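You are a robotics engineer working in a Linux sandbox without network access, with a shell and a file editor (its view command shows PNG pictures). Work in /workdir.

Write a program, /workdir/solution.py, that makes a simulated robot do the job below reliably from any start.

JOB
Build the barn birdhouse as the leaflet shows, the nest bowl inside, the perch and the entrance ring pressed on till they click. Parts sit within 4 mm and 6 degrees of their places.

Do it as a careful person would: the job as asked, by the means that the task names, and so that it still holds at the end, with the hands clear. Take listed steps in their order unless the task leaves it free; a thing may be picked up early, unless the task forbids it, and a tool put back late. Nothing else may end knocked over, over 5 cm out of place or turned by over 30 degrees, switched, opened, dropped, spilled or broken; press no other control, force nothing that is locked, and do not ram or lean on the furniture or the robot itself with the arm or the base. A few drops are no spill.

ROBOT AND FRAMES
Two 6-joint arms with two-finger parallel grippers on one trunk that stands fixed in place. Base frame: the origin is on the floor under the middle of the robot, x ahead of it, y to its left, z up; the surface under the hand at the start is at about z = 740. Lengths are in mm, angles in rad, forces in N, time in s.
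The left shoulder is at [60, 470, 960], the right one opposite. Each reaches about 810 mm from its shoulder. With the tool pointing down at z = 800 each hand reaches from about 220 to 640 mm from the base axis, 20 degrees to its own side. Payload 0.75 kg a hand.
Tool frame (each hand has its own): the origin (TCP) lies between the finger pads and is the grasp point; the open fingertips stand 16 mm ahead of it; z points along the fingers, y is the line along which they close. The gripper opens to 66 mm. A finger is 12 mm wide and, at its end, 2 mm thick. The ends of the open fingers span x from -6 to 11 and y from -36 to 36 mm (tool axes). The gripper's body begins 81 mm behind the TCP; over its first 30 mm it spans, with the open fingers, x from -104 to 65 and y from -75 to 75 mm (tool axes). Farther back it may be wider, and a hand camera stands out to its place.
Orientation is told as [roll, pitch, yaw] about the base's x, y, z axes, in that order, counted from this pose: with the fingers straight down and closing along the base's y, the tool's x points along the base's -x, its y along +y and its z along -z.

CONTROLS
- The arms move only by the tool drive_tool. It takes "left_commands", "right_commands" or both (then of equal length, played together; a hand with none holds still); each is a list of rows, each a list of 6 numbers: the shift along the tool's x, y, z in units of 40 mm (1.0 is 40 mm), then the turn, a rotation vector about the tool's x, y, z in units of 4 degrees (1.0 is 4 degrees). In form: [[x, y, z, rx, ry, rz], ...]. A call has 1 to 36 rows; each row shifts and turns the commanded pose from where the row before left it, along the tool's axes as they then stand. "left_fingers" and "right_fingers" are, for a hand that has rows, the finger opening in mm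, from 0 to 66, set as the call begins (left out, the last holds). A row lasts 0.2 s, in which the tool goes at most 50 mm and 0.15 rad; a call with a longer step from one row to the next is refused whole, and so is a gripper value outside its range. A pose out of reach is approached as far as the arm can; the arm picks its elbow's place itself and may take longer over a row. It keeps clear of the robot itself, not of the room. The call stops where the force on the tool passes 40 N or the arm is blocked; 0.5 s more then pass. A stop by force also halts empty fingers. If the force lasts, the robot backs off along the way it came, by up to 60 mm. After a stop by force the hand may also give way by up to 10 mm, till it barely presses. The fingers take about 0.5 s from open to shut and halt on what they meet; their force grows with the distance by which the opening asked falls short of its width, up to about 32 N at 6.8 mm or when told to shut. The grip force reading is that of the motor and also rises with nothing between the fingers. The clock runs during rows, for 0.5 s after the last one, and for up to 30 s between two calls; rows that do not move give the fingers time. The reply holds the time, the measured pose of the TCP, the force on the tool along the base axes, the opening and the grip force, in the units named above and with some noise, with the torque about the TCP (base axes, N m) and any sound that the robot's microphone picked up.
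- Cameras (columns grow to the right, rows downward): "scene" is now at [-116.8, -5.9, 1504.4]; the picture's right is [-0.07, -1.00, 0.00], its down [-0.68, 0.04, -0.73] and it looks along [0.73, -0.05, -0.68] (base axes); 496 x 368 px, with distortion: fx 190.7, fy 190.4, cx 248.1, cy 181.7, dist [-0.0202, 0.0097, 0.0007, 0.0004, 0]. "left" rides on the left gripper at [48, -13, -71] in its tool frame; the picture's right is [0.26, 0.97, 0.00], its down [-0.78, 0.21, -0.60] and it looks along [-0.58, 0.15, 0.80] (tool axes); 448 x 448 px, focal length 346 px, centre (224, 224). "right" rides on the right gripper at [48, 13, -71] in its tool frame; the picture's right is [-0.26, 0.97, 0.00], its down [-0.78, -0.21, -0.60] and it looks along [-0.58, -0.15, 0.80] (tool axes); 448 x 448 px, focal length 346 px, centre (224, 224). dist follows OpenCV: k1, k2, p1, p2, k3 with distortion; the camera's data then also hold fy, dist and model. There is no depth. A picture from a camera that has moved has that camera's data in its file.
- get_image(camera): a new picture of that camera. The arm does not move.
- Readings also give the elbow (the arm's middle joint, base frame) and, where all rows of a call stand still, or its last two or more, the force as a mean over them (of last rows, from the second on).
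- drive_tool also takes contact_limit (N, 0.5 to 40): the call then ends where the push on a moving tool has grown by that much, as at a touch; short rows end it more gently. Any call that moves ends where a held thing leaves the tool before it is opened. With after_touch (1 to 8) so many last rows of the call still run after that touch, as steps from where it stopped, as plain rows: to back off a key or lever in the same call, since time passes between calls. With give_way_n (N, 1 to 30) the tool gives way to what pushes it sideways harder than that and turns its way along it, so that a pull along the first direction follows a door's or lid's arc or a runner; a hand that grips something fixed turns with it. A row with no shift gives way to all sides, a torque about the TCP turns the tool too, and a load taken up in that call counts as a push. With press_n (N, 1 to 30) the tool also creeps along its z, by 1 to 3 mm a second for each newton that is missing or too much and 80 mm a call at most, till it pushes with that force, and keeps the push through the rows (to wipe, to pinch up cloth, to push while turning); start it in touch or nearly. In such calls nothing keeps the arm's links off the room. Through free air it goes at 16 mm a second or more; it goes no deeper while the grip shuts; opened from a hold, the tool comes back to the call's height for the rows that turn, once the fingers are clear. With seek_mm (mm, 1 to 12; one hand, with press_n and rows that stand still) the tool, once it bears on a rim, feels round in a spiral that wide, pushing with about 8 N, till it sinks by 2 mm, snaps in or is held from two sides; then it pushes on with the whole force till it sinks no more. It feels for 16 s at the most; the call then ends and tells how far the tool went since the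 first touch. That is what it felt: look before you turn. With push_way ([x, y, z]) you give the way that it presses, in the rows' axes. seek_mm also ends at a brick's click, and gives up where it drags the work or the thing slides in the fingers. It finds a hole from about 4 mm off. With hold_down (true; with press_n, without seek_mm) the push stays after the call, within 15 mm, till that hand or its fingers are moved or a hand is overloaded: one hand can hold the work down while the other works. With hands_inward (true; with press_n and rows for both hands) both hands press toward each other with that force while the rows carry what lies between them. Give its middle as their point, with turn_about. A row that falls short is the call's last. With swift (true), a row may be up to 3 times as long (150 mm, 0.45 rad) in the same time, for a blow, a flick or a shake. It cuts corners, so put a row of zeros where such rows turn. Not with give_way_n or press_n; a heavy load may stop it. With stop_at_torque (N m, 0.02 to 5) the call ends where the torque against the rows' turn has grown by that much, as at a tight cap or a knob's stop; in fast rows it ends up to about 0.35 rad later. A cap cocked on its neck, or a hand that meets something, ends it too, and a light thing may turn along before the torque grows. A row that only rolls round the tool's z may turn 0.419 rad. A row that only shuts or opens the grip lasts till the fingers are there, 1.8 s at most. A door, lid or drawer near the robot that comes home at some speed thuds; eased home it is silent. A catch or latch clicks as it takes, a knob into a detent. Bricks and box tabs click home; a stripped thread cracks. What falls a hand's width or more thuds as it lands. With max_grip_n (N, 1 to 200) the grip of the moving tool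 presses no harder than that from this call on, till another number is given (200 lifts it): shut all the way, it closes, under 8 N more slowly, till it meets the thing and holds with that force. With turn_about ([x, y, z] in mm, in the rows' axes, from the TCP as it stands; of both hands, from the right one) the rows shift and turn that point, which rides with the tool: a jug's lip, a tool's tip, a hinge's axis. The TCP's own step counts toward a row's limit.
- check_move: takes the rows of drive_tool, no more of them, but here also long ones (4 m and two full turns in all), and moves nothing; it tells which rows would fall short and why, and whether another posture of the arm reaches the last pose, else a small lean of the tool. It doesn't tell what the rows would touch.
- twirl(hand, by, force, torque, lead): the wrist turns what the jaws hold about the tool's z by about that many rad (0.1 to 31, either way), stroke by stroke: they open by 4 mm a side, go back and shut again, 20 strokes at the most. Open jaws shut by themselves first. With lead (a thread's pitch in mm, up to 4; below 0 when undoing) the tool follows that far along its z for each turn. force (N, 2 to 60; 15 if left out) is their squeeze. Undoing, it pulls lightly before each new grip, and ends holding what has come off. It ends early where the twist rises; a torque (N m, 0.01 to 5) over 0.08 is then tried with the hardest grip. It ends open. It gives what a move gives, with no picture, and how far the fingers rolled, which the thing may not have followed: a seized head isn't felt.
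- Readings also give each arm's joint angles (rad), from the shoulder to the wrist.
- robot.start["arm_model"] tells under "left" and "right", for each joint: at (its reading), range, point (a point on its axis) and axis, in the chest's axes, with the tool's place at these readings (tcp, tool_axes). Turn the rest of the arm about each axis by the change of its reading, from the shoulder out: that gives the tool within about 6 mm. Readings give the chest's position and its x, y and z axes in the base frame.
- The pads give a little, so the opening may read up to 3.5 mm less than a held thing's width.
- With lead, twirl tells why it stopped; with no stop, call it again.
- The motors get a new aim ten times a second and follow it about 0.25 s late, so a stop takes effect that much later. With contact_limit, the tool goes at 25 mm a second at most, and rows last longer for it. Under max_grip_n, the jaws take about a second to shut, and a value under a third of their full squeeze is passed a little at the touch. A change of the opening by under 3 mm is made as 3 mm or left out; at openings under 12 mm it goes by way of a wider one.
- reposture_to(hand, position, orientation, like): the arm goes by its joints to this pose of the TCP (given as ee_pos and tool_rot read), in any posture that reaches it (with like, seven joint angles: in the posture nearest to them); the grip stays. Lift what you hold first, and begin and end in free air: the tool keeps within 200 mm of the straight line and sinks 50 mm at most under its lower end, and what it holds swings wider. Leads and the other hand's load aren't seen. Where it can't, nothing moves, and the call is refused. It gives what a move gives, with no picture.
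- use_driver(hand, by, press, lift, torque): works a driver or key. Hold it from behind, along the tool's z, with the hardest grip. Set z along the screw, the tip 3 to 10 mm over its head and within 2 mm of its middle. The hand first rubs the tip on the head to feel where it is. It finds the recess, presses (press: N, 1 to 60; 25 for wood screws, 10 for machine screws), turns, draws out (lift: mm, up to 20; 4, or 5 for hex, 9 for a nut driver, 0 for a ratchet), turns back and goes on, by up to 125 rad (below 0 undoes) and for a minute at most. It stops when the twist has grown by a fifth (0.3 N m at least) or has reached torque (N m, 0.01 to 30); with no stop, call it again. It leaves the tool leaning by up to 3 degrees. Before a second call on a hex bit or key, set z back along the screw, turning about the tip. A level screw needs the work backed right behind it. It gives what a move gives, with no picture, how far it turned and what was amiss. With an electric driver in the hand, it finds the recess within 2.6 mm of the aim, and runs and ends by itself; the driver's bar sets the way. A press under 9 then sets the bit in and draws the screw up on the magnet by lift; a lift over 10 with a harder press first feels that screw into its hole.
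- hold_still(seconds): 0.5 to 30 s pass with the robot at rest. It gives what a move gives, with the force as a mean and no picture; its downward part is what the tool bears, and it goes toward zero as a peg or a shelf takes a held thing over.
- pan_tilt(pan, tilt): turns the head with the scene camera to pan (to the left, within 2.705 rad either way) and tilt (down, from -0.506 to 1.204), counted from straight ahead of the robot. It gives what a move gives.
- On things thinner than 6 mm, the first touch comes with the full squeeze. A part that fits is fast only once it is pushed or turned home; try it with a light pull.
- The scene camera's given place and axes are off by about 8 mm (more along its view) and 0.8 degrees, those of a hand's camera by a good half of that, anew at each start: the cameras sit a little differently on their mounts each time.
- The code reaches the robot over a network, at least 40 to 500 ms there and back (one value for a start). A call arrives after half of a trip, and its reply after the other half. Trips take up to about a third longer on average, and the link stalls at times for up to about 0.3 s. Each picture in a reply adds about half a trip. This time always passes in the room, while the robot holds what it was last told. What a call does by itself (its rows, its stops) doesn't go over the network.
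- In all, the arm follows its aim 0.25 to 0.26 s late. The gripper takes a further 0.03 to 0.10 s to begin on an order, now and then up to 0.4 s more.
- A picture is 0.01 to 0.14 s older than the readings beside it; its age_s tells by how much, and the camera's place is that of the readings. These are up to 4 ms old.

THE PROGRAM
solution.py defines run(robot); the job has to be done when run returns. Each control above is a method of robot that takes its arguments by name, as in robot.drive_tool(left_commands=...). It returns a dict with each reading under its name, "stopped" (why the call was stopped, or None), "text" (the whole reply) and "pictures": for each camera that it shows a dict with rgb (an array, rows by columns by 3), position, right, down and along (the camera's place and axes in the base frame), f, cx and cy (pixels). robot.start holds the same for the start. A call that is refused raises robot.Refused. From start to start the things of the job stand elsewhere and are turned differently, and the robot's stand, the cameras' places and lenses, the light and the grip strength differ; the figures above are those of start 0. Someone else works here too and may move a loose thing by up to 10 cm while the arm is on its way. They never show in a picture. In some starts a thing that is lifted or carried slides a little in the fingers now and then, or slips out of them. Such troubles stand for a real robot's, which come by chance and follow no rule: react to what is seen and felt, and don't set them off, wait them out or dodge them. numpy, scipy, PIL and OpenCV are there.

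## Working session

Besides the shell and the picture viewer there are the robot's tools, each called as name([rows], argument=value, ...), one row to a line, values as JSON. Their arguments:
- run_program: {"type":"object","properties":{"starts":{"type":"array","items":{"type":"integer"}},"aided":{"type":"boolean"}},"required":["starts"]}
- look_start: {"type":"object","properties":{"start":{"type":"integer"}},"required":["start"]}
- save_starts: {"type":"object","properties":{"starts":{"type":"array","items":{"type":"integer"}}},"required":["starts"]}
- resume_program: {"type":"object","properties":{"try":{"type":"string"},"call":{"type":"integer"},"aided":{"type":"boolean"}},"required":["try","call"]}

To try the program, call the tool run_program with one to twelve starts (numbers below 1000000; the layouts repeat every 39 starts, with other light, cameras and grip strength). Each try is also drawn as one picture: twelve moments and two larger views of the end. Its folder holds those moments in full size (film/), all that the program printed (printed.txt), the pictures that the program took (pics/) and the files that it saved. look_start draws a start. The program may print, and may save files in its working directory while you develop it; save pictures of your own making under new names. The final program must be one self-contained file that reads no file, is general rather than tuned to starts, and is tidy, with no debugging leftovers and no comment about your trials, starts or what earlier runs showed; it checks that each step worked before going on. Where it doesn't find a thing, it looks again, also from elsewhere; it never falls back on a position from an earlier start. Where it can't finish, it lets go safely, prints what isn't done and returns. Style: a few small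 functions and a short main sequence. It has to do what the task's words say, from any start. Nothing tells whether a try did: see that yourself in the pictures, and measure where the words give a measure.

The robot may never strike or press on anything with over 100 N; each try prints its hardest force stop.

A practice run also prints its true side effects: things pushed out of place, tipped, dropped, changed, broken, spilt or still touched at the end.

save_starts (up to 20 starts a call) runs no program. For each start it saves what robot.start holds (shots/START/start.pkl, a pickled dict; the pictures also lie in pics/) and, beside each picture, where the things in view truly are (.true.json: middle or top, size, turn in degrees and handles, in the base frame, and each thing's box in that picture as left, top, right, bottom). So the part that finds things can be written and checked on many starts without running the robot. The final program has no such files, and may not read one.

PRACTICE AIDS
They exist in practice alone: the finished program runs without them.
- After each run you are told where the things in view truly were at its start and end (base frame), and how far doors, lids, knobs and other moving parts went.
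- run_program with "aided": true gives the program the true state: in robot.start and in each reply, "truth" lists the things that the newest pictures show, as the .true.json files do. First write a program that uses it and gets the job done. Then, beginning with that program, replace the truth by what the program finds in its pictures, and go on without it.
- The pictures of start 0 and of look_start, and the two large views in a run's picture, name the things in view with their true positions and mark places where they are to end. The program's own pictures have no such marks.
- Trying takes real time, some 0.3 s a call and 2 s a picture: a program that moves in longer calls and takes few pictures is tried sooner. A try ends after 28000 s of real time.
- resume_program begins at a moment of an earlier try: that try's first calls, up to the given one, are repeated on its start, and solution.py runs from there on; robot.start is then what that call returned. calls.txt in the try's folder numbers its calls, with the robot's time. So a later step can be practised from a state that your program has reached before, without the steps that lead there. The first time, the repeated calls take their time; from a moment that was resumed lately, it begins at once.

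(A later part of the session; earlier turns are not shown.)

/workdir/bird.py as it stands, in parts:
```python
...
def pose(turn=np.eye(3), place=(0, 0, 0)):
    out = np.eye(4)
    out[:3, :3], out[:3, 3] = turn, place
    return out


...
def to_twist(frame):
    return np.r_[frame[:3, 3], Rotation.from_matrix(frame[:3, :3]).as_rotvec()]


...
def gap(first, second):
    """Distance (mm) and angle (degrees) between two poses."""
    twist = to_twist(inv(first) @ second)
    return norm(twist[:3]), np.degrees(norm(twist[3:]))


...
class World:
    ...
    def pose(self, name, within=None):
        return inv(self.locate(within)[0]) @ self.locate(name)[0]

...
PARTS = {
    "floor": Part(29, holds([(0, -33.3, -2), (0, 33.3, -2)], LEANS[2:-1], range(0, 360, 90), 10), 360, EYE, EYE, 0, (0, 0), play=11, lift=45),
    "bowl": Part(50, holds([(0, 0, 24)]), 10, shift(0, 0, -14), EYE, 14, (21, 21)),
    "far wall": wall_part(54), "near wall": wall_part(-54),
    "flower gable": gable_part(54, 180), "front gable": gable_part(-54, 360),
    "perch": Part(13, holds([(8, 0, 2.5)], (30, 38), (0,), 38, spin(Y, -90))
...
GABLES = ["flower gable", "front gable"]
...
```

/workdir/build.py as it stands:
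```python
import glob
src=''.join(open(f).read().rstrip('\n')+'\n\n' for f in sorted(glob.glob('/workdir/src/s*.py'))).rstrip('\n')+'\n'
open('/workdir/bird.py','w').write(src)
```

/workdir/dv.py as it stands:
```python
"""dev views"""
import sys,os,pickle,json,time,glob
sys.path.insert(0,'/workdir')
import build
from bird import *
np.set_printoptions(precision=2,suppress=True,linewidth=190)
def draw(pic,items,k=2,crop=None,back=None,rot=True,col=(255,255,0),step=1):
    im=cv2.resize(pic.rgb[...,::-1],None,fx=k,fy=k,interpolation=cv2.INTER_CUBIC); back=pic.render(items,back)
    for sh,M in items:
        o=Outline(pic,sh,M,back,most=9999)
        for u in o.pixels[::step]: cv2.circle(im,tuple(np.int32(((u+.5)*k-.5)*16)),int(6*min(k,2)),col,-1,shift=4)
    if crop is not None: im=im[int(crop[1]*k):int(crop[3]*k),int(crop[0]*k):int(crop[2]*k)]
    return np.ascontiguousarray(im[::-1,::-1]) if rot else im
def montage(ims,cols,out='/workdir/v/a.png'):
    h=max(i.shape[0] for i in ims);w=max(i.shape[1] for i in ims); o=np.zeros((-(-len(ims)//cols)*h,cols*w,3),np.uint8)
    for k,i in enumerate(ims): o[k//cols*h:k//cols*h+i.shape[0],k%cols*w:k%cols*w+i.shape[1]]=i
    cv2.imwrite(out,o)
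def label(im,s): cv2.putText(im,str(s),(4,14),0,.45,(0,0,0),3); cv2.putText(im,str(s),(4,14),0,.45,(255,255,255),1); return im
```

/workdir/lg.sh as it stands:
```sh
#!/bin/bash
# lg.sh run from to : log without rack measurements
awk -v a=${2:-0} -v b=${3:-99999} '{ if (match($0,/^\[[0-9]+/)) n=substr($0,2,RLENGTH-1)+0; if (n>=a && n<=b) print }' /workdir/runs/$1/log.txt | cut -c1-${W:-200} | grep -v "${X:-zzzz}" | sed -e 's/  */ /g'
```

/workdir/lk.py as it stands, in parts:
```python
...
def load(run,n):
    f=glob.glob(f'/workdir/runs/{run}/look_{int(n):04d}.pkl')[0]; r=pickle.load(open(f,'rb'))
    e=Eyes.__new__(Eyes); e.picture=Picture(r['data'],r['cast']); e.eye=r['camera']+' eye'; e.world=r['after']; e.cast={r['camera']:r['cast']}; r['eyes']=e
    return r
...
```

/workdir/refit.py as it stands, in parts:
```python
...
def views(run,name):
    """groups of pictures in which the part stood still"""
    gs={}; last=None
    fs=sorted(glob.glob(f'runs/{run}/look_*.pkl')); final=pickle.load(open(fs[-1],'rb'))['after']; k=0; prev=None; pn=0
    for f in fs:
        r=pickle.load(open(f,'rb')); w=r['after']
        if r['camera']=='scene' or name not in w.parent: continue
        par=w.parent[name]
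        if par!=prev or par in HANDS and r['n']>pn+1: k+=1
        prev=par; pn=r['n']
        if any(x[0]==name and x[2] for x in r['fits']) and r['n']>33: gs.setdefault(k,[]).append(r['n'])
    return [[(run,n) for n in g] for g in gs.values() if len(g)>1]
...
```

```bash
cd /workdir && cat > gb.py <<'EOF'
"""gb.py run from to names: pose of placed parts relative to their place, over the looks"""
from dv import *
run=sys.argv[1]; a,b=map(int,sys.argv[2:4]); names=[n.replace('_',' ') for n in sys.argv[4:]] or GABLES
for f in sorted(glob.glob(f'runs/{run}/look_*.pkl')):
    n=int(f[-8:-4])
    if a<=n<=b:
        r=pickle.load(open(f,'rb')); w=r['after']; o=[]
        for name in names:
            if w.parent.get(name)=='floor':
                F=w.pose(name,'floor'); P=PARTS[name].place
                F=min([F@l for l in PARTS[name].alike],key=lambda G:gap(G,P)[1])
                t=to_twist(pose(F[:3,:3]@P[:3,:3].T,F[:3,3]-P[:3,3]))*[1,1,1,57.3,57.3,57.3]
                ok=[x for x in r['fits'] if x[0]==name]
                o.append(name[:5]+('*' if ok and ok[-1][2] else ' ')+' '.join(f'{v:5.1f}' for v in t))
        print(n,r['camera'][0],' | '.join(o))
EOF
python gb.py 020_start0 270 440; echo; python gb.py 020_start33 235 400; cat runs/020_start0/printed.txt; ls runs/020_start0 | grep -v look_
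```

```text
271 r flowe*  0.5  -0.2  -0.7  -0.2   0.1  -0.1
272 l flowe   0.5  -0.2  -0.7  -0.2   0.1  -0.1
275 r flowe*  0.5  -0.3  -0.7  -0.2   0.1  -0.1 | front*  0.2  -0.2   0.1  -0.1   0.1   0.0
276 l flowe   0.5  -0.3  -0.7  -0.2   0.1  -0.1 | front*  0.2  -0.3   0.1   0.0  -0.0   0.1
279 r flowe   0.5  -0.3  -0.7  -0.2   0.1  -0.1 | front   0.2  -0.3   0.1   0.0  -0.0   0.1
281 r flowe   0.5  -0.3  -0.7  -0.2   0.1  -0.1 | front   0.2  -0.3   0.1   0.0  -0.0   0.1
283 r flowe   0.5  -0.3  -0.7  -0.2   0.1  -0.1 | front   0.2  -0.3   0.1   0.0  -0.0   0.1
290 r flowe   0.5  -0.3  -0.7  -0.2   0.1  -0.1 | front   0.2  -0.3   0.1   0.0  -0.0   0.1
292 r flowe   0.5  -0.3  -0.7  -0.2   0.1  -0.1 | front*  0.2  -0.1   0.1  -0.0  -0.0  -0.0
296 r flowe   0.5  -0.3  -0.7  -0.2   0.1  -0.1 | front*  0.2  -0.0  -0.0  -0.1  -0.1  -0.1
304 r flowe   0.5  -0.3  -0.7  -0.2   0.1  -0.1 | front*  0.3   0.2  -0.1  -0.3  -0.1  -0.2
306 r flowe   0.5  -0.3  -0.7  -0.2   0.1  -0.1 | front*  0.1   0.4  -0.0  -0.3  -0.2  -0.1
309 r flowe   0.5  -0.3  -0.7  -0.2   0.1  -0.1 | front* -0.1   0.4  -0.1  -0.2  -0.2  -0.1
312 r flowe   0.5  -0.3  -0.7  -0.2   0.1  -0.1 | front* -0.2   0.4  -0.2  -0.1  -0.3  -0.1
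321 r flowe   0.5  -0.3  -0.7  -0.2   0.1  -0.1 | front  -0.2   0.4  -0.2  -0.1  -0.3  -0.1
323 r flowe   0.5  -0.3  -0.7  -0.2   0.1  -0.1 | front  -0.2   0.4  -0.2  -0.1  -0.3  -0.1
329 r flowe   0.5  -0.3  -0.7  -0.2   0.1  -0.1 | front  -0.2   0.4  -0.2  -0.1  -0.3  -0.1
331 r flowe   0.5  -0.3  -0.7  -0.2   0.1  -0.1 | front* -0.2   0.3  -0.1  -0.3  -0.1  -0.1
335 r flowe   0.5  -0.3  -0.7  -0.2   0.1  -0.1 | front* -0.2   0.2   0.0  -0.1  -0.1  -0.2
345 r flowe   0.5  -0.3  -0.7  -0.2   0.1  -0.1 | front*  0.1   0.3   0.1  -1.1  -0.1  -0.1
348 l flowe   0.5  -0.3  -0.7  -0.2   0.1  -0.1 | front*  0.0   0.4  -0.0  -1.0  -0.1  -0.0
352 l flowe   0.5  -0.3  -0.7  -0.2   0.1  -0.1 | front   0.0   0.4  -0.0  -1.0  -0.1  -0.0
353 r flowe   0.5  -0.3  -0.7  -0.2   0.1  -0.1 | front   0.0   0.4  -0.0  -1.0  -0.1  -0.0
355 r flowe   0.5  -0.3  -0.7  -0.2   0.1  -0.1 | front   0.0   0.4  -0.0  -1.0  -0.1  -0.0
360 r flowe   0.5  -0.3  -0.7  -0.2   0.1  -0.1 | front* -0.1   0.3   0.1  -0.0  -0.1  -0.1
363 l flowe   0.5  -0.3  -0.7  -0.2   0.1  -0.1 | front  -0.1   0.3   0.1  -0.0  -0.1  -0.1
365 l flowe   0.5  -0.3  -0.7  -0.2   0.1  -0.1 | front  -0.1   0.3   0.1  -0.0  -0.1  -0.1
369 l flowe   0.5  -0.3  -0.7  -0.2   0.1  -0.1 | front  -0.1   0.3   0.1  -0.0  -0.1  -0.1
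372 r flowe*  0.5  -0.3  -0.7  -0.4   0.1  -0.0 | front* -0.1   0.1  -0.1   0.1   0.0  -0.3
373 l flowe   0.6  -0.3  -0.6  -0.4   0.1  -0.0 | front* -0.1  -0.2   0.1   0.1  -0.0  -0.3
375 r flowe*  0.6  -0.3  -0.7  -0.5   0.2   0.1 | front* -0.1  -0.2   0.0  -0.0  -0.0  -0.3
376 l flowe   0.5  -0.3  -0.7  -0.5   0.2   0.1 | front* -0.1  -0.2   0.1   0.1   0.0  -0.3
387 r flowe*  0.4  -0.3  -0.7  -0.8   0.3   0.2 | front* -0.2  -0.1   0.1   0.1   0.0  -0.2
388 l flowe   0.4  -0.3  -0.7  -0.8   0.2   0.2 | front* -0.2  -0.1   0.2   0.1  -0.0  -0.2
390 r flowe* -0.1  -0.2  -0.6  -0.6   0.3   0.2 | front* -0.1  -0.1   0.1   0.0  -0.0  -0.3
391 l flowe  -0.0  -0.2  -0.6  -0.7   0.3   0.2 | front*  0.1   0.1   0.2   0.1  -0.0  -0.2
393 r flowe* -0.5  -0.2  -0.6  -1.1   0.2  -0.1 | front*  0.2   0.1   0.1   0.1  -0.1  -0.2
394 l flowe* -0.4  -0.3  -0.4  -1.0   0.1  -0.2 | front*  0.2   0.1   0.2   0.1  -0.1  -0.2
396 r flowe* -0.7  -0.4  -0.4  -0.7   0.3  -0.2 | front*  0.2   0.1   0.1   0.1  -0.1  -0.1
397 l flowe* -0.7  -0.5  -0.4  -0.8   0.2  -0.2 | front*  0.2   0.2   0.2   0.2  -0.1  -0.2
400 r flowe* -0.8  -0.4  -0.5  -0.9   0.4  -0.0 | front*  0.2   0.2   0.1   0.1  -0.1  -0.2
401 l flowe* -0.5   0.5  -0.2  -0.2   0.1  -0.1 | front*  0.2  -0.1   0.4   0.1  -0.1  -0.1
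404 r flowe  -0.5   0.5  -0.2  -0.2   0.1  -0.1 | front   0.2  -0.1   0.4   0.1  -0.1  -0.1
406 r flowe  -0.5   0.5  -0.2  -0.2   0.1  -0.1 | front   0.2  -0.1   0.4   0.1  -0.1  -0.1
413 r flowe  -0.5   0.5  -0.2  -0.2   0.1  -0.1 | front   0.2  -0.1   0.4   0.1  -0.1  -0.1
416 l flowe* -0.2   0.7  -0.1  -0.3  -0.1  -0.1 | front*  0.2  -0.0   0.0  -0.4  -0.1  -0.2
417 r flowe  -0.2   0.7  -0.1  -0.3  -0.1  -0.1 | front*  0.2  -0.1  -0.1  -0.4  -0.1  -0.1
421 l flowe*  0.0   1.0  -0.3  -0.2  -0.2  -0.0 | front*  0.2  -0.0  -0.1  -0.4  -0.1  -0.2
422 r flowe   0.0   0.9  -0.3  -0.2  -0.2  -0.0 | front*  0.2   0.1  -0.0  -0.3  -0.1  -0.2
433 l flowe*  0.2   1.1  -0.3  -0.1  -0.2   0.0 | front*  0.2   0.1  -0.1  -0.2  -0.1  -0.2
434 r flowe   0.2   1.0  -0.3   0.0  -0.2  -0.1 | front*  0.2  -0.2  -0.1  -0.2  -0.1  -0.3
436 l flowe*  0.2   1.1  -0.4   0.0  -0.2   0.0 | front*  0.2  -0.0  -0.1   0.1  -0.1  -0.1
437 r flowe   0.2   1.0  -0.4   0.0  -0.2  -0.0 | front*  0.1  -0.0   0.0   0.0  -0.1  -0.2
439 l flowe*  0.3   1.2  -0.4  -0.2  -0.2   0.2 | front*  0.1   0.0   0.0   0.2  -0.0  -0.1
440 r flowe   0.3   1.2  -0.4  -0.3  -0.2   0.1 | front* -0.0   0.1   0.1   0.2  -0.1  -0.2

235 l flowe   0.3  -0.2  -0.4  -0.2   0.3   0.0
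238 r flowe*  0.2  -0.2  -0.4  -0.3   0.3   0.1 | front* -0.3   0.3  -0.0  -0.1   0.0   0.1
239 l flowe   0.2  -0.2  -0.4  -0.3   0.3   0.1 | front* -0.2   0.2  -0.0  -0.2   0.1   0.1
243 r flowe   0.2  -0.2  -0.4  -0.3   0.3   0.1 | front  -0.2   0.2   0.0  -0.2   0.1   0.1
245 r flowe   0.2  -0.2  -0.4  -0.3   0.3   0.1 | front  -0.2   0.2   0.0  -0.2   0.1   0.1
247 r flowe   0.2  -0.2  -0.4  -0.3   0.3   0.1 | front  -0.2   0.2   0.0  -0.2   0.1   0.1
252 r flowe   0.2  -0.2  -0.4  -0.3   0.3   0.1 | front  -0.2   0.2   0.0  -0.2   0.1   0.1
254 r flowe   0.2  -0.2  -0.4  -0.3   0.3   0.1 | front* -0.2   0.4  -0.1  -0.2  -0.2  -0.0
257 r flowe   0.2  -0.2  -0.4  -0.3   0.3   0.1 | front* -0.2   0.5  -0.3   0.0  -0.1  -0.0
260 r flowe   0.2  -0.2  -0.4  -0.3   0.3   0.1 | front* -0.2   0.6  -0.3  -3.1  -0.1  -0.1
262 r flowe   0.2  -0.2  -0.4  -0.3   0.3   0.1 | front* -0.3   0.6  -0.2  -3.2  -0.2  -0.1
264 r flowe   0.2  -0.2  -0.4  -0.3   0.3   0.1 | front* -0.1   0.2  -0.2   0.0  -0.2  -0.1
267 r flowe   0.2  -0.2  -0.4  -0.3   0.3   0.1 | front* -0.1  -0.1  -0.3   0.1  -0.1  -0.1
270 r flowe   0.2  -0.2  -0.4  -0.3   0.3   0.1 | front* -0.1  -0.2  -0.3   0.1  -0.1  -0.1
279 r flowe   0.2  -0.2  -0.4  -0.3   0.3   0.1 | front  -0.1  -0.2  -0.3   0.1  -0.1  -0.1
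281 r flowe   0.2  -0.2  -0.4  -0.3   0.3   0.1 | front  -0.1  -0.2  -0.3   0.1  -0.1  -0.1
286 r flowe   0.2  -0.2  -0.4  -0.3   0.3   0.1 | front  -0.1  -0.2  -0.3   0.1  -0.1  -0.1
288 r flowe*  0.2  -0.2  -0.4  -0.2   0.3   0.1 | front*  0.0  -0.1  -0.2  -0.2   0.1  -0.1
292 r flowe*  0.3  -0.2  -0.4  -0.3   0.3   0.0 | front*  0.1  -0.1  -0.4  -0.1   0.1  -0.3
302 r flowe*  0.3  -0.2  -0.4  -0.3   0.3   0.0 | front* -0.1  -0.0  -0.4  -1.0   0.1  -0.2
305 l flowe   0.3  -0.2  -0.4  -0.3   0.3   0.0 | front* -0.1   0.1  -0.4  -1.0   0.0  -0.0
308 l flowe   0.3  -0.2  -0.4  -0.3   0.3   0.0 | front  -0.1   0.1  -0.4  -1.0   0.0  -0.0
309 r flowe   0.3  -0.2  -0.4  -0.3   0.3   0.0 | front  -0.1   0.1  -0.4  -1.0   0.0  -0.0
311 r flowe   0.3  -0.2  -0.4  -0.3   0.3   0.0 | front  -0.1   0.1  -0.4  -1.0   0.0  -0.0
316 r flowe*  0.2  -0.2  -0.4  -0.2   0.3   0.0 | front*  0.1   0.1  -0.3  -0.1   0.0  -0.3
319 l flowe   0.2  -0.2  -0.4  -0.2   0.3   0.0 | front   0.1   0.1  -0.3  -0.1   0.0  -0.3
321 l flowe   0.2  -0.2  -0.4  -0.2   0.3   0.0 | front   0.1   0.1  -0.3  -0.1   0.0  -0.3
325 l flowe   0.2  -0.2  -0.4  -0.2   0.3   0.0 | front   0.1   0.1  -0.3  -0.1   0.0  -0.3
328 r flowe*  0.2  -0.2  -0.4  -0.6   0.3   0.1 | front*  0.3  -0.0   0.0   0.1   0.0  -0.4
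329 l flowe   0.2  -0.2  -0.4  -0.7   0.3   0.1 | front*  0.2  -0.1   0.2   0.1   0.1  -0.4
332 r flowe*  0.2  -0.2  -0.4  -0.6   0.2   0.0 | front*  0.3  -0.2   0.2  -0.1   0.1  -0.4
333 l flowe*  0.2  -0.4  -0.0  -0.4   0.1   0.0 | front*  0.3  -0.2   0.3  -0.1   0.1  -0.3
336 r flowe*  0.2  -0.4  -0.1  -0.2   0.2   0.2 | front*  0.4  -0.2   0.2  -0.1   0.1  -0.3
337 l flowe*  0.2  -0.6   0.1  -0.1   0.1   0.2 | front*  0.4  -0.0   0.3   0.1   0.1  -0.3
339 r flowe* -0.2  -0.6   0.2  -0.4   0.1   0.4 | front*  0.5  -0.0   0.3  -0.1   0.0   0.0
340 l flowe* -0.2  -0.6   0.3  -0.5   0.0   0.4 | front*  0.4   0.0   0.3   0.0   0.1   0.1
342 r flowe* -0.4  -0.6   0.3  -0.4   0.0   0.4 | front*  0.4   0.1   0.3   0.1   0.1   0.2
343 l flowe* -0.4  -0.7   0.2  -0.6   0.0   0.4 | front*  0.4   0.2   0.5   0.2   0.0   0.3
346 r flowe* -0.5  -0.6   0.2  -0.5   0.0   0.2 | front*  0.4   0.1   0.4   0.0   0.0   0.3
347 l flowe* -0.3   0.1  -0.1  -0.4   0.0  -0.0 | front*  0.5   0.1   0.4   0.1  -0.0   0.2
350 r flowe  -0.3   0.1  -0.1  -0.4   0.0  -0.0 | front   0.5   0.1   0.4   0.1  -0.0   0.2
352 r flowe  -0.3   0.1  -0.1  -0.4   0.0  -0.0 | front   0.5   0.1   0.4   0.1  -0.0   0.2
361 r flowe  -0.3   0.1  -0.1  -0.4   0.0  -0.0 | front   0.5   0.1   0.4   0.1  -0.0   0.2
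364 l flowe* -0.2   0.4  -0.3  -0.6  -0.1  -0.1 | front*  0.5   0.2   0.5  -0.2  -0.1   0.1
365 r flowe  -0.2   0.3  -0.3  -0.6  -0.1  -0.1 | front*  0.5   0.1   0.3   0.1  -0.0   0.1
369 l flowe* -0.1   0.5  -0.4  -0.5  -0.1  -0.2 | front*  0.4   0.1   0.3  -0.0   0.0   0.0
370 r flowe  -0.1   0.4  -0.4  -0.5  -0.1  -0.2 | front*  0.3   0.1   0.3  -0.0   0.0   0.0
373 l flowe* -0.0   0.5  -0.5  -0.5  -0.1  -0.2 | front*  0.2   0.2   0.3  -0.2   0.0   0.2
374 r flowe  -0.0   0.5  -0.5  -0.5  -0.1  -0.1 | front*  0.4   0.0   0.2  -0.1  -0.0   0.2
376 l flowe* -0.1   0.5  -0.3  -0.6   0.0  -0.0 | front*  0.5  -0.2   0.2  -0.2   0.0   0.4
377 r flowe  -0.1   0.4  -0.4  -0.5   0.0  -0.1 | front*  0.4  -0.3   0.2  -0.3  -0.0   0.3
379 l flowe* -0.1   0.4  -0.3  -0.3   0.1   0.2 | front*  0.7  -0.4   0.4  -0.2  -0.1   0.5
380 r flowe  -0.1   0.4  -0.3  -0.2   0.1   0.1 | front*  0.7  -0.3   0.4  -0.3  -0.2   0.4
382 l flowe* -0.3   0.3  -0.3  -0.3   0.0   0.4 | front*  0.9  -0.4   0.4  -0.3  -0.2   0.7
383 r flowe  -0.3   0.2  -0.3  -0.2   0.1   0.3 | front*  0.8  -0.3   0.3  -0.2  -0.3   0.6
385 l flowe* -0.4   0.2  -0.3  -0.2   0.1   0.5 | front*  0.9  -0.3   0.4  -0.5  -0.3   0.8
386 r flowe  -0.4   0.2  -0.3  -0.2   0.1   0.5 | front*  0.8  -0.2   0.2  -0.3  -0.3   0.7
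388 l flowe* -0.5   0.2  -0.2  -0.3   0.1   0.8 | front*  0.8  -0.4   0.1  -0.4  -0.2   1.0
389 r flowe  -0.6   0.1  -0.2  -0.3   0.2   0.7 | front*  0.7  -0.3   0.1  -0.3  -0.2   1.0
392 l flowe* -0.5   0.2  -0.4  -0.0   0.1   0.7 | front*  0.4  -0.2  -0.1  -0.3   0.0   1.0
393 r flowe  -0.3   0.3  -0.3  -0.2  -0.0   0.8 | front*  0.2   0.1  -0.2  -0.0   0.2   0.7
396 r flowe  -0.3   0.3  -0.3  -0.2  -0.0   0.8 | front   0.2   0.1  -0.2  -0.0   0.2   0.7
398 r flowe  -0.3   0.3  -0.3  -0.2  -0.0   0.8 | front   0.2   0.1  -0.2  -0.0   0.2   0.7
first panel: the first panel does not go in
first panel: the first panel does not go in
first panel: the first panel does not go in
first panel: the first panel does not go in
FAILED Trouble('the first panel does not go in')
calls.txt
ck_0038.pkl
ck_0075.pkl
ck_0109.pkl
ck_0149.pkl
ck_0206.pkl
ck_0243.pkl
ck_0276.pkl
ck_0319.pkl
ck_0360.pkl
ck_0401.pkl
film
film.png
log.txt
moves.txt
pics
printed.txt
solution.py
```

```bash
cd /workdir && ./lg.sh 020_start0 413 440 | cut -c1-150; python lk.py 020_start0 421 422 433 434 436 437
```

```text
[413 876s] r first panel: ok q0.51 f0.60 n172 s0.8 d2.4/1.5
[413 876s] in hand first panel 6.8 [-0.39 -0.32 1.06 -0.56 -1.28 -0.58]
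[416 886s] l floor: NO q0.00 f0.00 n0 s0.0 d0.0/0.0
[416 886s] l flower gable: ok q0.67 f0.78 n178 s0.9 d0.3/0.4
[416 886s] l front gable: ok q0.46 f0.42 n193 s1.6 d0.8/0.5
[416 886s] l far wall: NO q0.23 f0.12 n128 s1.8 d0.6/0.0
[416 886s] l perch: NO q0.00 f0.00 n0 s0.0 d0.0/0.0
[416 886s] l ring: NO q0.00 f0.00 n6 s0.0 d0.0/0.0
[416 886s] l beam: ok q0.67 f0.79 n336 s2.3 d0.7/0.2
[416 886s] l first panel: ok q0.73 f0.82 n202 s1.8 d2.4/1.8
[417 886s] r floor: NO q0.00 f0.00 n0 s0.0 d0.0/0.0
[417 886s] r flower gable: NO q0.50 f0.23 n19 s1.1 d0.2/0.1
[417 886s] r front gable: ok q0.49 f0.76 n77 s0.9 d0.2/0.1
[417 886s] r far wall: NO q0.18 f0.17 n281 s1.3 d0.4/0.1
[417 886s] r first panel: ok q0.69 f0.65 n170 s0.7 d0.1/0.1
[417 886s] sight [-2.88 -4.46 29.07 -0.48 0.04 1.99] -29.5
[418 890s] settle [-0.51 0.71 -2.94] 0.87
[419 892s] settle [ 1.22 1.2 -0.25] 0.6
[420 893s] settle [ 0.61 0.63 -0.27] 0.3
[420 893s] hover [-0.66 -0.63 5.94 -0.29 -0.02 0.01] -6.2
[421 893s] l floor: NO q0.00 f0.00 n0 s0.0 d0.0/0.0
[421 893s] l flower gable: ok q0.55 f0.77 n148 s0.9 d0.6/0.3
[421 893s] l front gable: ok q0.53 f0.39 n125 s0.3 d0.1/0.1
[421 893s] l far wall: NO q0.32 f0.11 n89 s1.1 d0.2/0.2
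[421 893s] l perch: NO q0.00 f0.00 n0 s0.0 d0.0/0.0
[421 893s] l ring: NO q0.00 f0.00 n6 s0.0 d0.0/0.0
[421 893s] l beam: ok q0.59 f0.75 n339 s1.3 d0.4/0.1
[421 893s] l first panel: ok q0.77 f0.87 n197 s1.7 d1.1/0.2
[422 893s] r floor: NO q0.00 f0.00 n1 s0.0 d0.0/0.0
[422 893s] r flower gable: NO q0.00 f0.00 n7 s0.0 d0.0/0.0
[422 893s] r front gable: ok q0.31 f0.51 n69 s0.9 d0.3/0.2
[422 893s] r far wall: NO q0.13 f0.14 n113 s0.5 d0.1/0.0
[422 893s] r first panel: ok q0.68 f0.64 n171 s2.4 d0.5/0.2
[422 893s] sight [-1.85 -0.65 5.81 -0.41 0.04 -0.15] -6.2
[423 897s] settle [0.18 0.91 1.48] 0.44
[424 898s] settle [-1.83 0.46 1.11] 0.15
[425 899s] settle [0.79 0.34 2.13] 0.41
[426 900s] settle [-1.21 0.08 1.32] 0.24
[427 902s] settle [ 0.7 -0.47 -0.57] 0.31
[428 903s] settle [ 0.11 -0.69 -0.08] 0.29
[429 904s] settle [-0.17 -0.68 -1.06] 0.26
[430 905s] settle [ 1.37 -0.54 0.78] 0.4
[431 906s] hover [-0.62 -0.11 0.43 -0.19 0.35 0.18] -0.6
[432 909s] slide [-0.88 0.54 0.44 0.07 -0.34 -0.1 ] -0.5
[433 909s] l floor: NO q0.00 f0.00 n0 s0.0 d0.0/0.0
[433 909s] l flower gable: ok q0.55 f0.74 n130 s0.5 d0.4/0.2
[433 909s] l front gable: ok q0.55 f0.40 n109 s0.4 d0.2/0.1
[433 909s] l far wall: NO q0.14 f0.06 n27 s0.6 d0.2/0.1
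[433 909s] l perch: NO q0.00 f0.00 n0 s0.0 d0.0/0.0
[433 909s] l ring: NO q0.00 f0.00 n6 s0.0 d0.0/0.0
[433 909s] l beam: ok q0.62 f0.79 n340 s0.9 d0.3/0.0
[433 909s] l first panel: ok q0.68 f0.88 n188 s1.5 d0.6/0.6
[434 909s] r floor: NO q0.00 f0.00 n0 s0.0 d0.0/0.0
[434 909s] r flower gable: NO q0.00 f0.00 n0 s0.0 d0.0/0.0
[434 909s] r front gable: ok q0.31 f0.51 n73 s0.6 d0.1/0.1
[434 909s] r far wall: NO q0.12 f0.11 n43 s1.2 d0.3/0.1
[434 909s] r ring: ok q0.41 f0.49 n58 s2.1 d0.6/0.1
[434 909s] r first panel: ok q0.58 f0.68 n171 s1.9 d0.6/0.1
[434 909s] sight [-1.47 0.28 0.14 -0.01 -0.41 -0.79] -0.2
[435 916s] slide [-1.86 0.27 0.37 0.19 -0.21 -0.5 ] -0.6
[436 916s] l floor: NO q0.00 f0.00 n0 s0.0 d0.0/0.0
[436 916s] l flower gable: ok q0.55 f0.75 n132 s0.2 d0.1/0.1
[436 916s] l front gable: ok q0.54 f0.40 n109 s0.7 d0.3/0.4
[436 916s] l far wall: NO q0.09 f0.06 n25 s0.2 d0.1/0.0
[436 916s] l perch: NO q0.00 f0.00 n0 s0.0 d0.0/0.0
[436 916s] l ring: NO q0.00 f0.00 n6 s0.0 d0.0/0.0
[436 916s] l beam: ok q0.58 f0.79 n340 s1.2 d0.4/0.2
[436 916s] l first panel: ok q0.70 f0.88 n188 s1.1 d0.3/0.1
[437 916s] r floor: NO q0.00 f0.00 n1 s0.0 d0.0/0.0
[437 916s] r flower gable: NO q0.00 f0.00 n0 s0.0 d0.0/0.0
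[437 916s] r front gable: ok q0.28 f0.45 n79 s0.6 d0.1/0.1
[437 916s] r far wall: NO q0.12 f0.15 n43 s1.5 d0.3/0.0
[437 916s] r ring: ok q0.34 f0.45 n57 s1.2 d0.1/0.1
[437 916s] r first panel: ok q0.61 f0.67 n170 s1.8 d0.3/0.1
[437 916s] sight [-1.56 0.53 0.21 0.11 -0.3 -0.56] -0.3
[438 924s] slide [-1.96 0.38 0.25 0.07 -0.4 -0.68] -0.4
[439 924s] l floor: NO q0.00 f0.00 n0 s0.0 d0.0/0.0
[439 924s] l flower gable: ok q0.56 f0.77 n128 s0.3 d0.2/0.1
[439 924s] l front gable: ok q0.56 f0.40 n106 s0.5 d0.2/0.4
[439 924s] l far wall: NO q0.08 f0.05 n23 s0.6 d0.2/0.1
[439 924s] l perch: NO q0.00 f0.00 n0 s0.0 d0.0/0.0
[439 924s] l ring: NO q0.00 f0.00 n5 s0.0 d0.0/0.0
[439 924s] l beam: ok q0.58 f0.78 n337 s1.5 d0.7/0.1
[439 924s] l first panel: ok q0.70 f0.89 n188 s0.4 d0.4/0.1
[440 924s] r floor: NO q0.00 f0.00 n0 s0.0 d0.0/0.0
[440 924s] r flower gable: NO q0.00 f0.00 n0 s0.0 d0.0/0.0
[440 924s] r front gable: ok q0.28 f0.44 n80 s0.8 d0.2/0.1
[440 924s] r far wall: NO q0.11 f0.09 n44 s1.1 d0.2/0.0
[440 924s] r ring: ok q0.36 f0.44 n51 s2.1 d0.4/0.2
[440 924s] r first panel: ok q0.61 f0.68 n171 s1.3 d0.4/0.1
[440 924s] sight [-1.98 0.48 0.2 -0.02 -0.49 -0.75] -0.3
```

View /workdir/v/a.png

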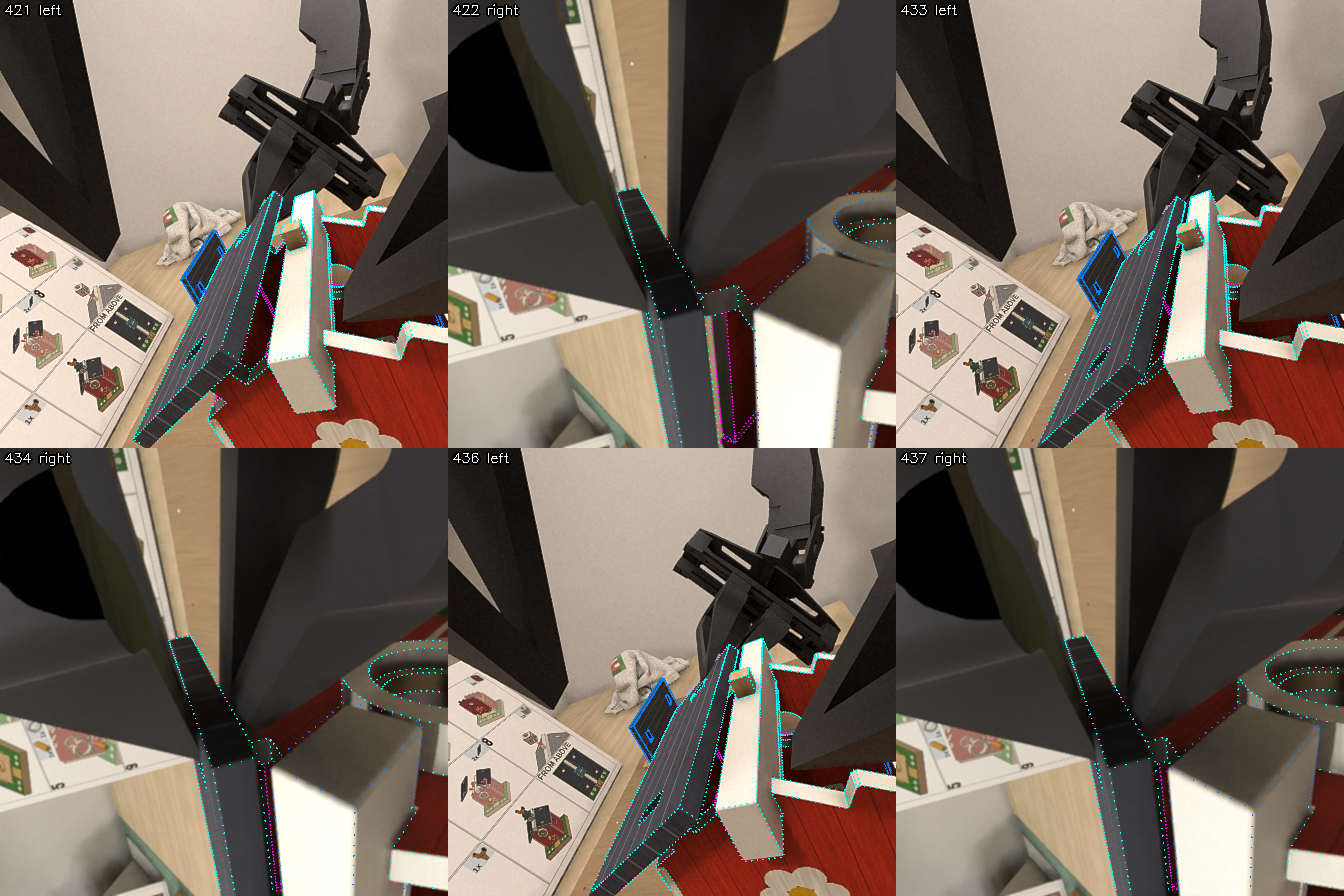

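```bash
cd /workdir && X='\] \+[lrs] \|settle' ./lg.sh 020_start0 470 720 | cut -c1-110 | awk 'NR<=60'; python gb.py 020_start0 440 560 | awk 'NR%2==0'; cat v/plan_a.txt v/plan_b.txt
```

```text
[471 979s] sight [-0.72 -0.45 1.28 0.45 -0.46 -0.27] -1.7
[474 982s] sight [-1.12 0.31 5.53 -0.01 0.04 -0.03] -5.5
[483 996s] hover [-0.71 -0.43 2.63 -0.06 -0.01 0.24] -2.7
[484 998s] slide [ 0.38 -0.05 1. 0.47 -0.31 0.17] -1.4
[486 998s] sight [ 0.53 -0.77 1.2 0.44 -0.38 -0.03] -1.6
[487 1005s] slide [ 0.79 0. 1.82 0.57 -0.27 -0.16] -2.3
[489 1005s] sight [ 0.65 -0.2 1.32 0.68 -0.38 -0.11] -1.9
[490 1012s] slide [ 1.3 0.13 1.45 0.57 -0.55 -0.24] -2.0
[492 1012s] sight [ 1.24 -1.57 1.22 0.78 -0.6 -0.4 ] -1.9
[493 1016s] TROUBLE the first panel does not go in
[497 1019s] sight [ 0.61 0.34 25.06 0.35 0.21 -0.4 ] -25.4
[498 1023s] hover [ 0.71 0.41 8.03 0.2 0.15 -0.04] -8.2
[500 1023s] sight [0.19 0.38 7.93 0.23 0.04 0.16] -8.1
[502 1028s] hover [ 0. -0.05 1.19 -0.14 0.02 0.1 ] -1.3
[503 1030s] slide [ 0.37 -1.99 1.12 0.42 -0.18 -0.27] -1.5
[505 1030s] sight [ 0.7 -0.57 0.46 0.33 -0.34 -0.41] -0.8
[506 1037s] slide [-1.16 -0.07 0.74 0.41 -0.3 0.09] -1.1
[508 1037s] sight [-1.38 0.73 0.96 0.5 -0.35 0.13] -1.4
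[509 1044s] slide [-0.22 0.37 0.9 0.55 -0.44 -0.1 ] -1.4
[511 1044s] sight [-0.13 -0.1 1.27 0.62 -0.52 -0.13] -1.8
[514 1048s] sight [-1.1 1.69 6.6 0.25 -0.04 0.05] -6.8
[523 1061s] hover [ 0.85 -0.19 0.51 -0.14 0.16 -0.18] -0.6
[524 1064s] slide [-0.4 0.76 0.94 0.42 -0.12 0.08] -1.3
[526 1064s] sight [-0.27 0.03 1.07 0.33 -0.12 0.03] -1.4
[527 1071s] slide [-0.2 -0.08 0.96 0.42 -0.14 -0.1 ] -1.3
[529 1071s] sight [-0.26 -0.2 1.13 0.46 -0.27 -0.09] -1.5
[530 1078s] slide [-1.16 -0.08 1.28 0.57 -0.33 -0.01] -1.8
[532 1078s] sight [-0.91 -0.86 0.92 0.69 -0.48 -0.16] -1.5
[535 1082s] sight [ 0.25 0.75 8.35 0.46 -0.06 -0. ] -8.7
[540 1091s] hover [-0.37 0.22 1.38 -0.14 0.11 0.11] -1.5
[541 1093s] slide [ 0.44 -1.41 1.07 0.67 -0.06 -0.17] -1.6
[543 1093s] sight [ 0.49 -0.48 0.82 0.55 -0.22 -0.26] -1.3
[544 1101s] slide [-0. -0.16 1.01 0.57 -0.47 -0.1 ] -1.5
[546 1101s] sight [-0.13 -1.12 0.78 0.61 -0.4 -0.06] -1.3
[547 1108s] slide [-0.37 -0.21 0.63 0.32 -0.24 0.03] -0.9
[549 1108s] sight [-0.27 -0.98 0.76 0.47 -0.38 0. ] -1.2
[552 1112s] sight [-0.46 0.56 7.46 0.27 -0.05 0.25] -7.7
[561 1125s] hover [-0.41 -0.45 2.07 0.07 0.05 -0.16] -2.1
[562 1128s] slide [-0.39 0.69 0.48 0.25 -0.2 0.06] -0.7
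[564 1128s] sight [-0.45 -0.3 0.5 0.27 -0.3 -0.14] -0.8
[565 1135s] slide [-0.25 0.81 0.58 0.41 -0.37 -0.2 ] -1.0
[567 1135s] sight [-0.49 0.51 0.76 0.4 -0.52 -0.19] -1.1
[568 1143s] slide [-0.37 1.24 0.26 0.03 -0.44 0.02] -0.3
[570 1143s] sight [-0.05 0.77 0.56 0.05 -0.57 0.11] -0.7
[571 1146s] TROUBLE the first panel does not go in
[575 1149s] sight [ 0.01 1.78 25.25 0.08 -0.06 -0.19] -25.3
[576 1153s] hover [ 0.67 0.64 6.52 -0.17 0.23 -0.05] -6.7
[578 1153s] sight [ 0.37 0.57 6.36 -0.16 0.31 -0.06] -6.5
[580 1158s] hover [-0.17 0.08 0.88 -0.09 0.15 -0.07] -1.0
[581 1161s] slide [-0.45 0. 0.62 0.33 -0.06 0.03] -0.9
[583 1161s] sight [-0.25 -0.52 0.72 0.37 -0.11 -0.08] -1.0
[584 1168s] slide [ 0.6 0.48 1.2 0.67 -0.29 0.03] -1.8
[586 1168s] sight [ 0.77 0.02 1.02 0.64 -0.32 -0.02] -1.6
[587 1176s] slide [-0.24 0.03 0.84 0.5 -0.45 0.02] -1.3
[589 1176s] sight [-0.47 -1.35 0.86 0.59 -0.62 -0.04] -1.4
[592 1180s] sight [ 0.06 0.1 6.37 0.17 -0.17 0.1 ] -6.5
[595 1186s] hover [-0.15 -0.12 1.01 -0.24 0.03 0.15] -1.2
[596 1188s] slide [ 0.16 -0.35 2.14 0.46 -0.16 -0.09] -2.5
[598 1188s] sight [ 0.06 1.61 2.37 0.67 -0.16 -0.3 ] -2.9
[599 1196s] slide [-1.16 0.11 0.8 0.73 -0.2 0.03] -1.4
442 l flowe*  0.2   1.4  -0.5  -0.4  -0.2   0.1 | front* -0.0   0.1   0.1  -0.2  -0.0  -0.1
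449 l flowe*  0.3   1.5  -0.5  -0.0  -0.2   0.2 | front*  0.0   0.2   0.1   0.3  -0.1  -0.0
452 l flowe*  0.3   1.8  -0.6  -0.4  -0.2   0.2 | front*  0.1   0.6   0.1   0.9  -0.0   0.1
455 l flowe*  0.3   2.3  -0.6  -1.1  -0.3   0.3 | front*  0.1   0.9   0.2   0.9  -0.1   0.0
458 l flowe*  0.3   2.7  -0.7  -0.7  -0.3   0.3 | front*  0.2   1.1   0.2   1.2  -0.2   0.1
464 l flowe*  0.4   3.1  -0.8  -0.6  -0.3   0.3 | front*  0.3   1.4   0.2   1.4  -0.2   0.2
467 l flowe*  0.4   3.6  -0.9  -0.9  -0.3   0.5 | front*  0.4   1.5   0.1   1.4  -0.1   0.1
470 l flowe*  0.4   4.0  -0.9  -0.8  -0.3   0.4 | front*  0.5   1.8  -0.0   1.4  -0.1   0.2
473 l flowe*  0.4   4.4  -1.0  -0.7  -0.3   0.4 | front*  0.5   2.7   0.1   1.6  -0.1   0.3
485 l flowe*  0.4   4.6  -0.9  -0.9  -0.4   0.5 | front*  0.6   2.7   0.2   1.2  -0.2   0.1
488 l flowe*  0.4   4.8  -0.9  -0.9  -0.3   0.5 | front*  0.4   3.4   0.3   1.3  -0.1  -0.0
491 l flowe*  0.3   4.7  -0.8  -1.0  -0.3   0.2 | front*  0.4   3.6   0.2   1.0  -0.3   0.1
496 l flowe*  0.3   4.6  -0.6  -1.0  -0.3   0.2 | front*  0.3   3.6   0.2   1.1  -0.2   0.0
499 l flowe*  0.2   4.7  -0.5  -1.0  -0.3   0.1 | front*  0.1   3.2   0.1   1.0  -0.1  -0.0
504 l flowe*  0.3   5.1  -0.5  -0.7  -0.3   0.1 | front*  0.2   3.4   0.1   1.3  -0.2  -0.0
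507 l flowe*  0.4   5.5  -0.4  -0.5  -0.4   0.2 | front*  0.2   3.4   0.1   1.3  -0.1  -0.0
510 l flowe*  0.4   5.9  -0.5  -0.8  -0.3   0.4 | front*  0.5   3.5   0.1   1.3  -0.1   0.0
513 l flowe*  0.5   6.3  -0.7  -0.5  -0.4   0.4 | front*  0.6   4.3   0.2   1.7  -0.2   0.1
525 l flowe*  0.6   6.6  -0.6  -0.5  -0.5   0.5 | front*  0.6   4.3   0.1   1.6  -0.2   0.1
528 l flowe*  0.6   6.8  -0.7  -0.4  -0.4   0.5 | front*  0.7   4.8   0.2   1.8  -0.2   0.2
531 l flowe*  0.6   6.8  -0.6  -0.4  -0.4   0.3 | front*  0.6   4.9   0.1   1.6  -0.3   0.1
534 l flowe*  0.6   7.0  -0.6  -0.1  -0.4   0.2 | front   0.4   5.3   0.1   1.8  -0.3   0.0
542 l flowe*  0.6   7.3  -0.5  -0.2  -0.4   0.2 | front*  0.4   5.5   0.1   2.2  -0.3   0.1
545 l flowe*  0.5   7.4  -0.5  -0.4  -0.4   0.2 | front*  0.4   5.3   0.1   2.1  -0.3   0.1
548 l flowe*  0.3   7.4  -0.4  -0.2  -0.4   0.3 | front*  0.5   5.2   0.2   1.7  -0.3   0.1
551 l flowe*  0.3   7.6  -0.3  -0.0  -0.4   0.2 | front*  0.4   5.3   0.2   1.9  -0.3   0.2
0 [hat -11 12l (310,130,180)] 5s
1 [perch 11r (459,-451,-149)] secon 4r 10s
2 front 2l secon 4r 2s
3 [beam -4 12l (420,155,60)] bowl 4r front 2l secon 4r 3s
4 flowe -17r!!! front -17l!!! !!!the beam is out of reach 6s
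5 [bowl 3 11r (402,-151,51)] [hat -30 10r (482,-124,-89)] [floor 3l (419,25,-89)] [perch 9r (525,-324,31)] secon 2r 17s
20 flowe 4l secon 4r 3s
21 [beam 3 11l (400,205,-150)] [bowl -52 10r (420,-145,20)] [hat -26 11l (360,130,180)] front -8l!!! [perch 11r (520,-495,-120)] [beam 10l (420,205,-120)] secon 1r 17s
22 [beam -42 11l (420,155,60)] front -4l!!! secon 2r 5s
23 [floor 6l (420,5,-90)] flowe 4l secon 4r 11s
24 [bowl -21 11r (370,-145,-140)] 5s
25 front 2l secon 4r 1s
```

```bash
cd /workdir && python lk.py 020_start0 '455@150,0,400,250!' '455@150,0,400,250' '456@150,50,350,250' '548@150,0,400,250!' '548@150,0,400,250' '549@150,50,350,250'; ls runs/020_start0/film
```

```text
00_0s.png
01_40s.png
02_91s.png
03_163s.png
04_236s.png
05_336s.png
06_467s.png
07_645s.png
08_842s.png
09_1037s.png
10_1215s.png
11_1399s.png
```

View /workdir/v/a.png

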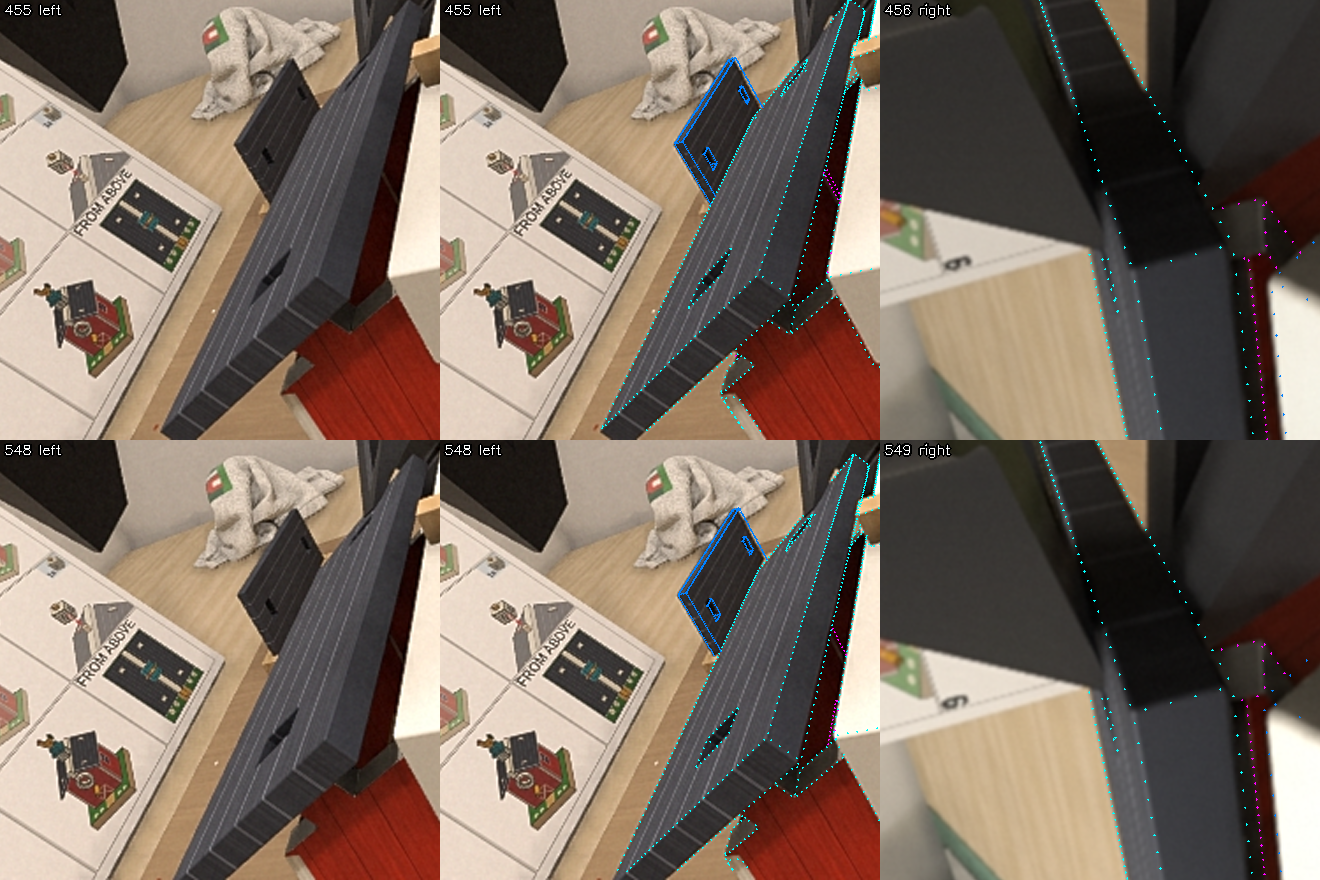

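View /workdir/runs/020_start0/film.png

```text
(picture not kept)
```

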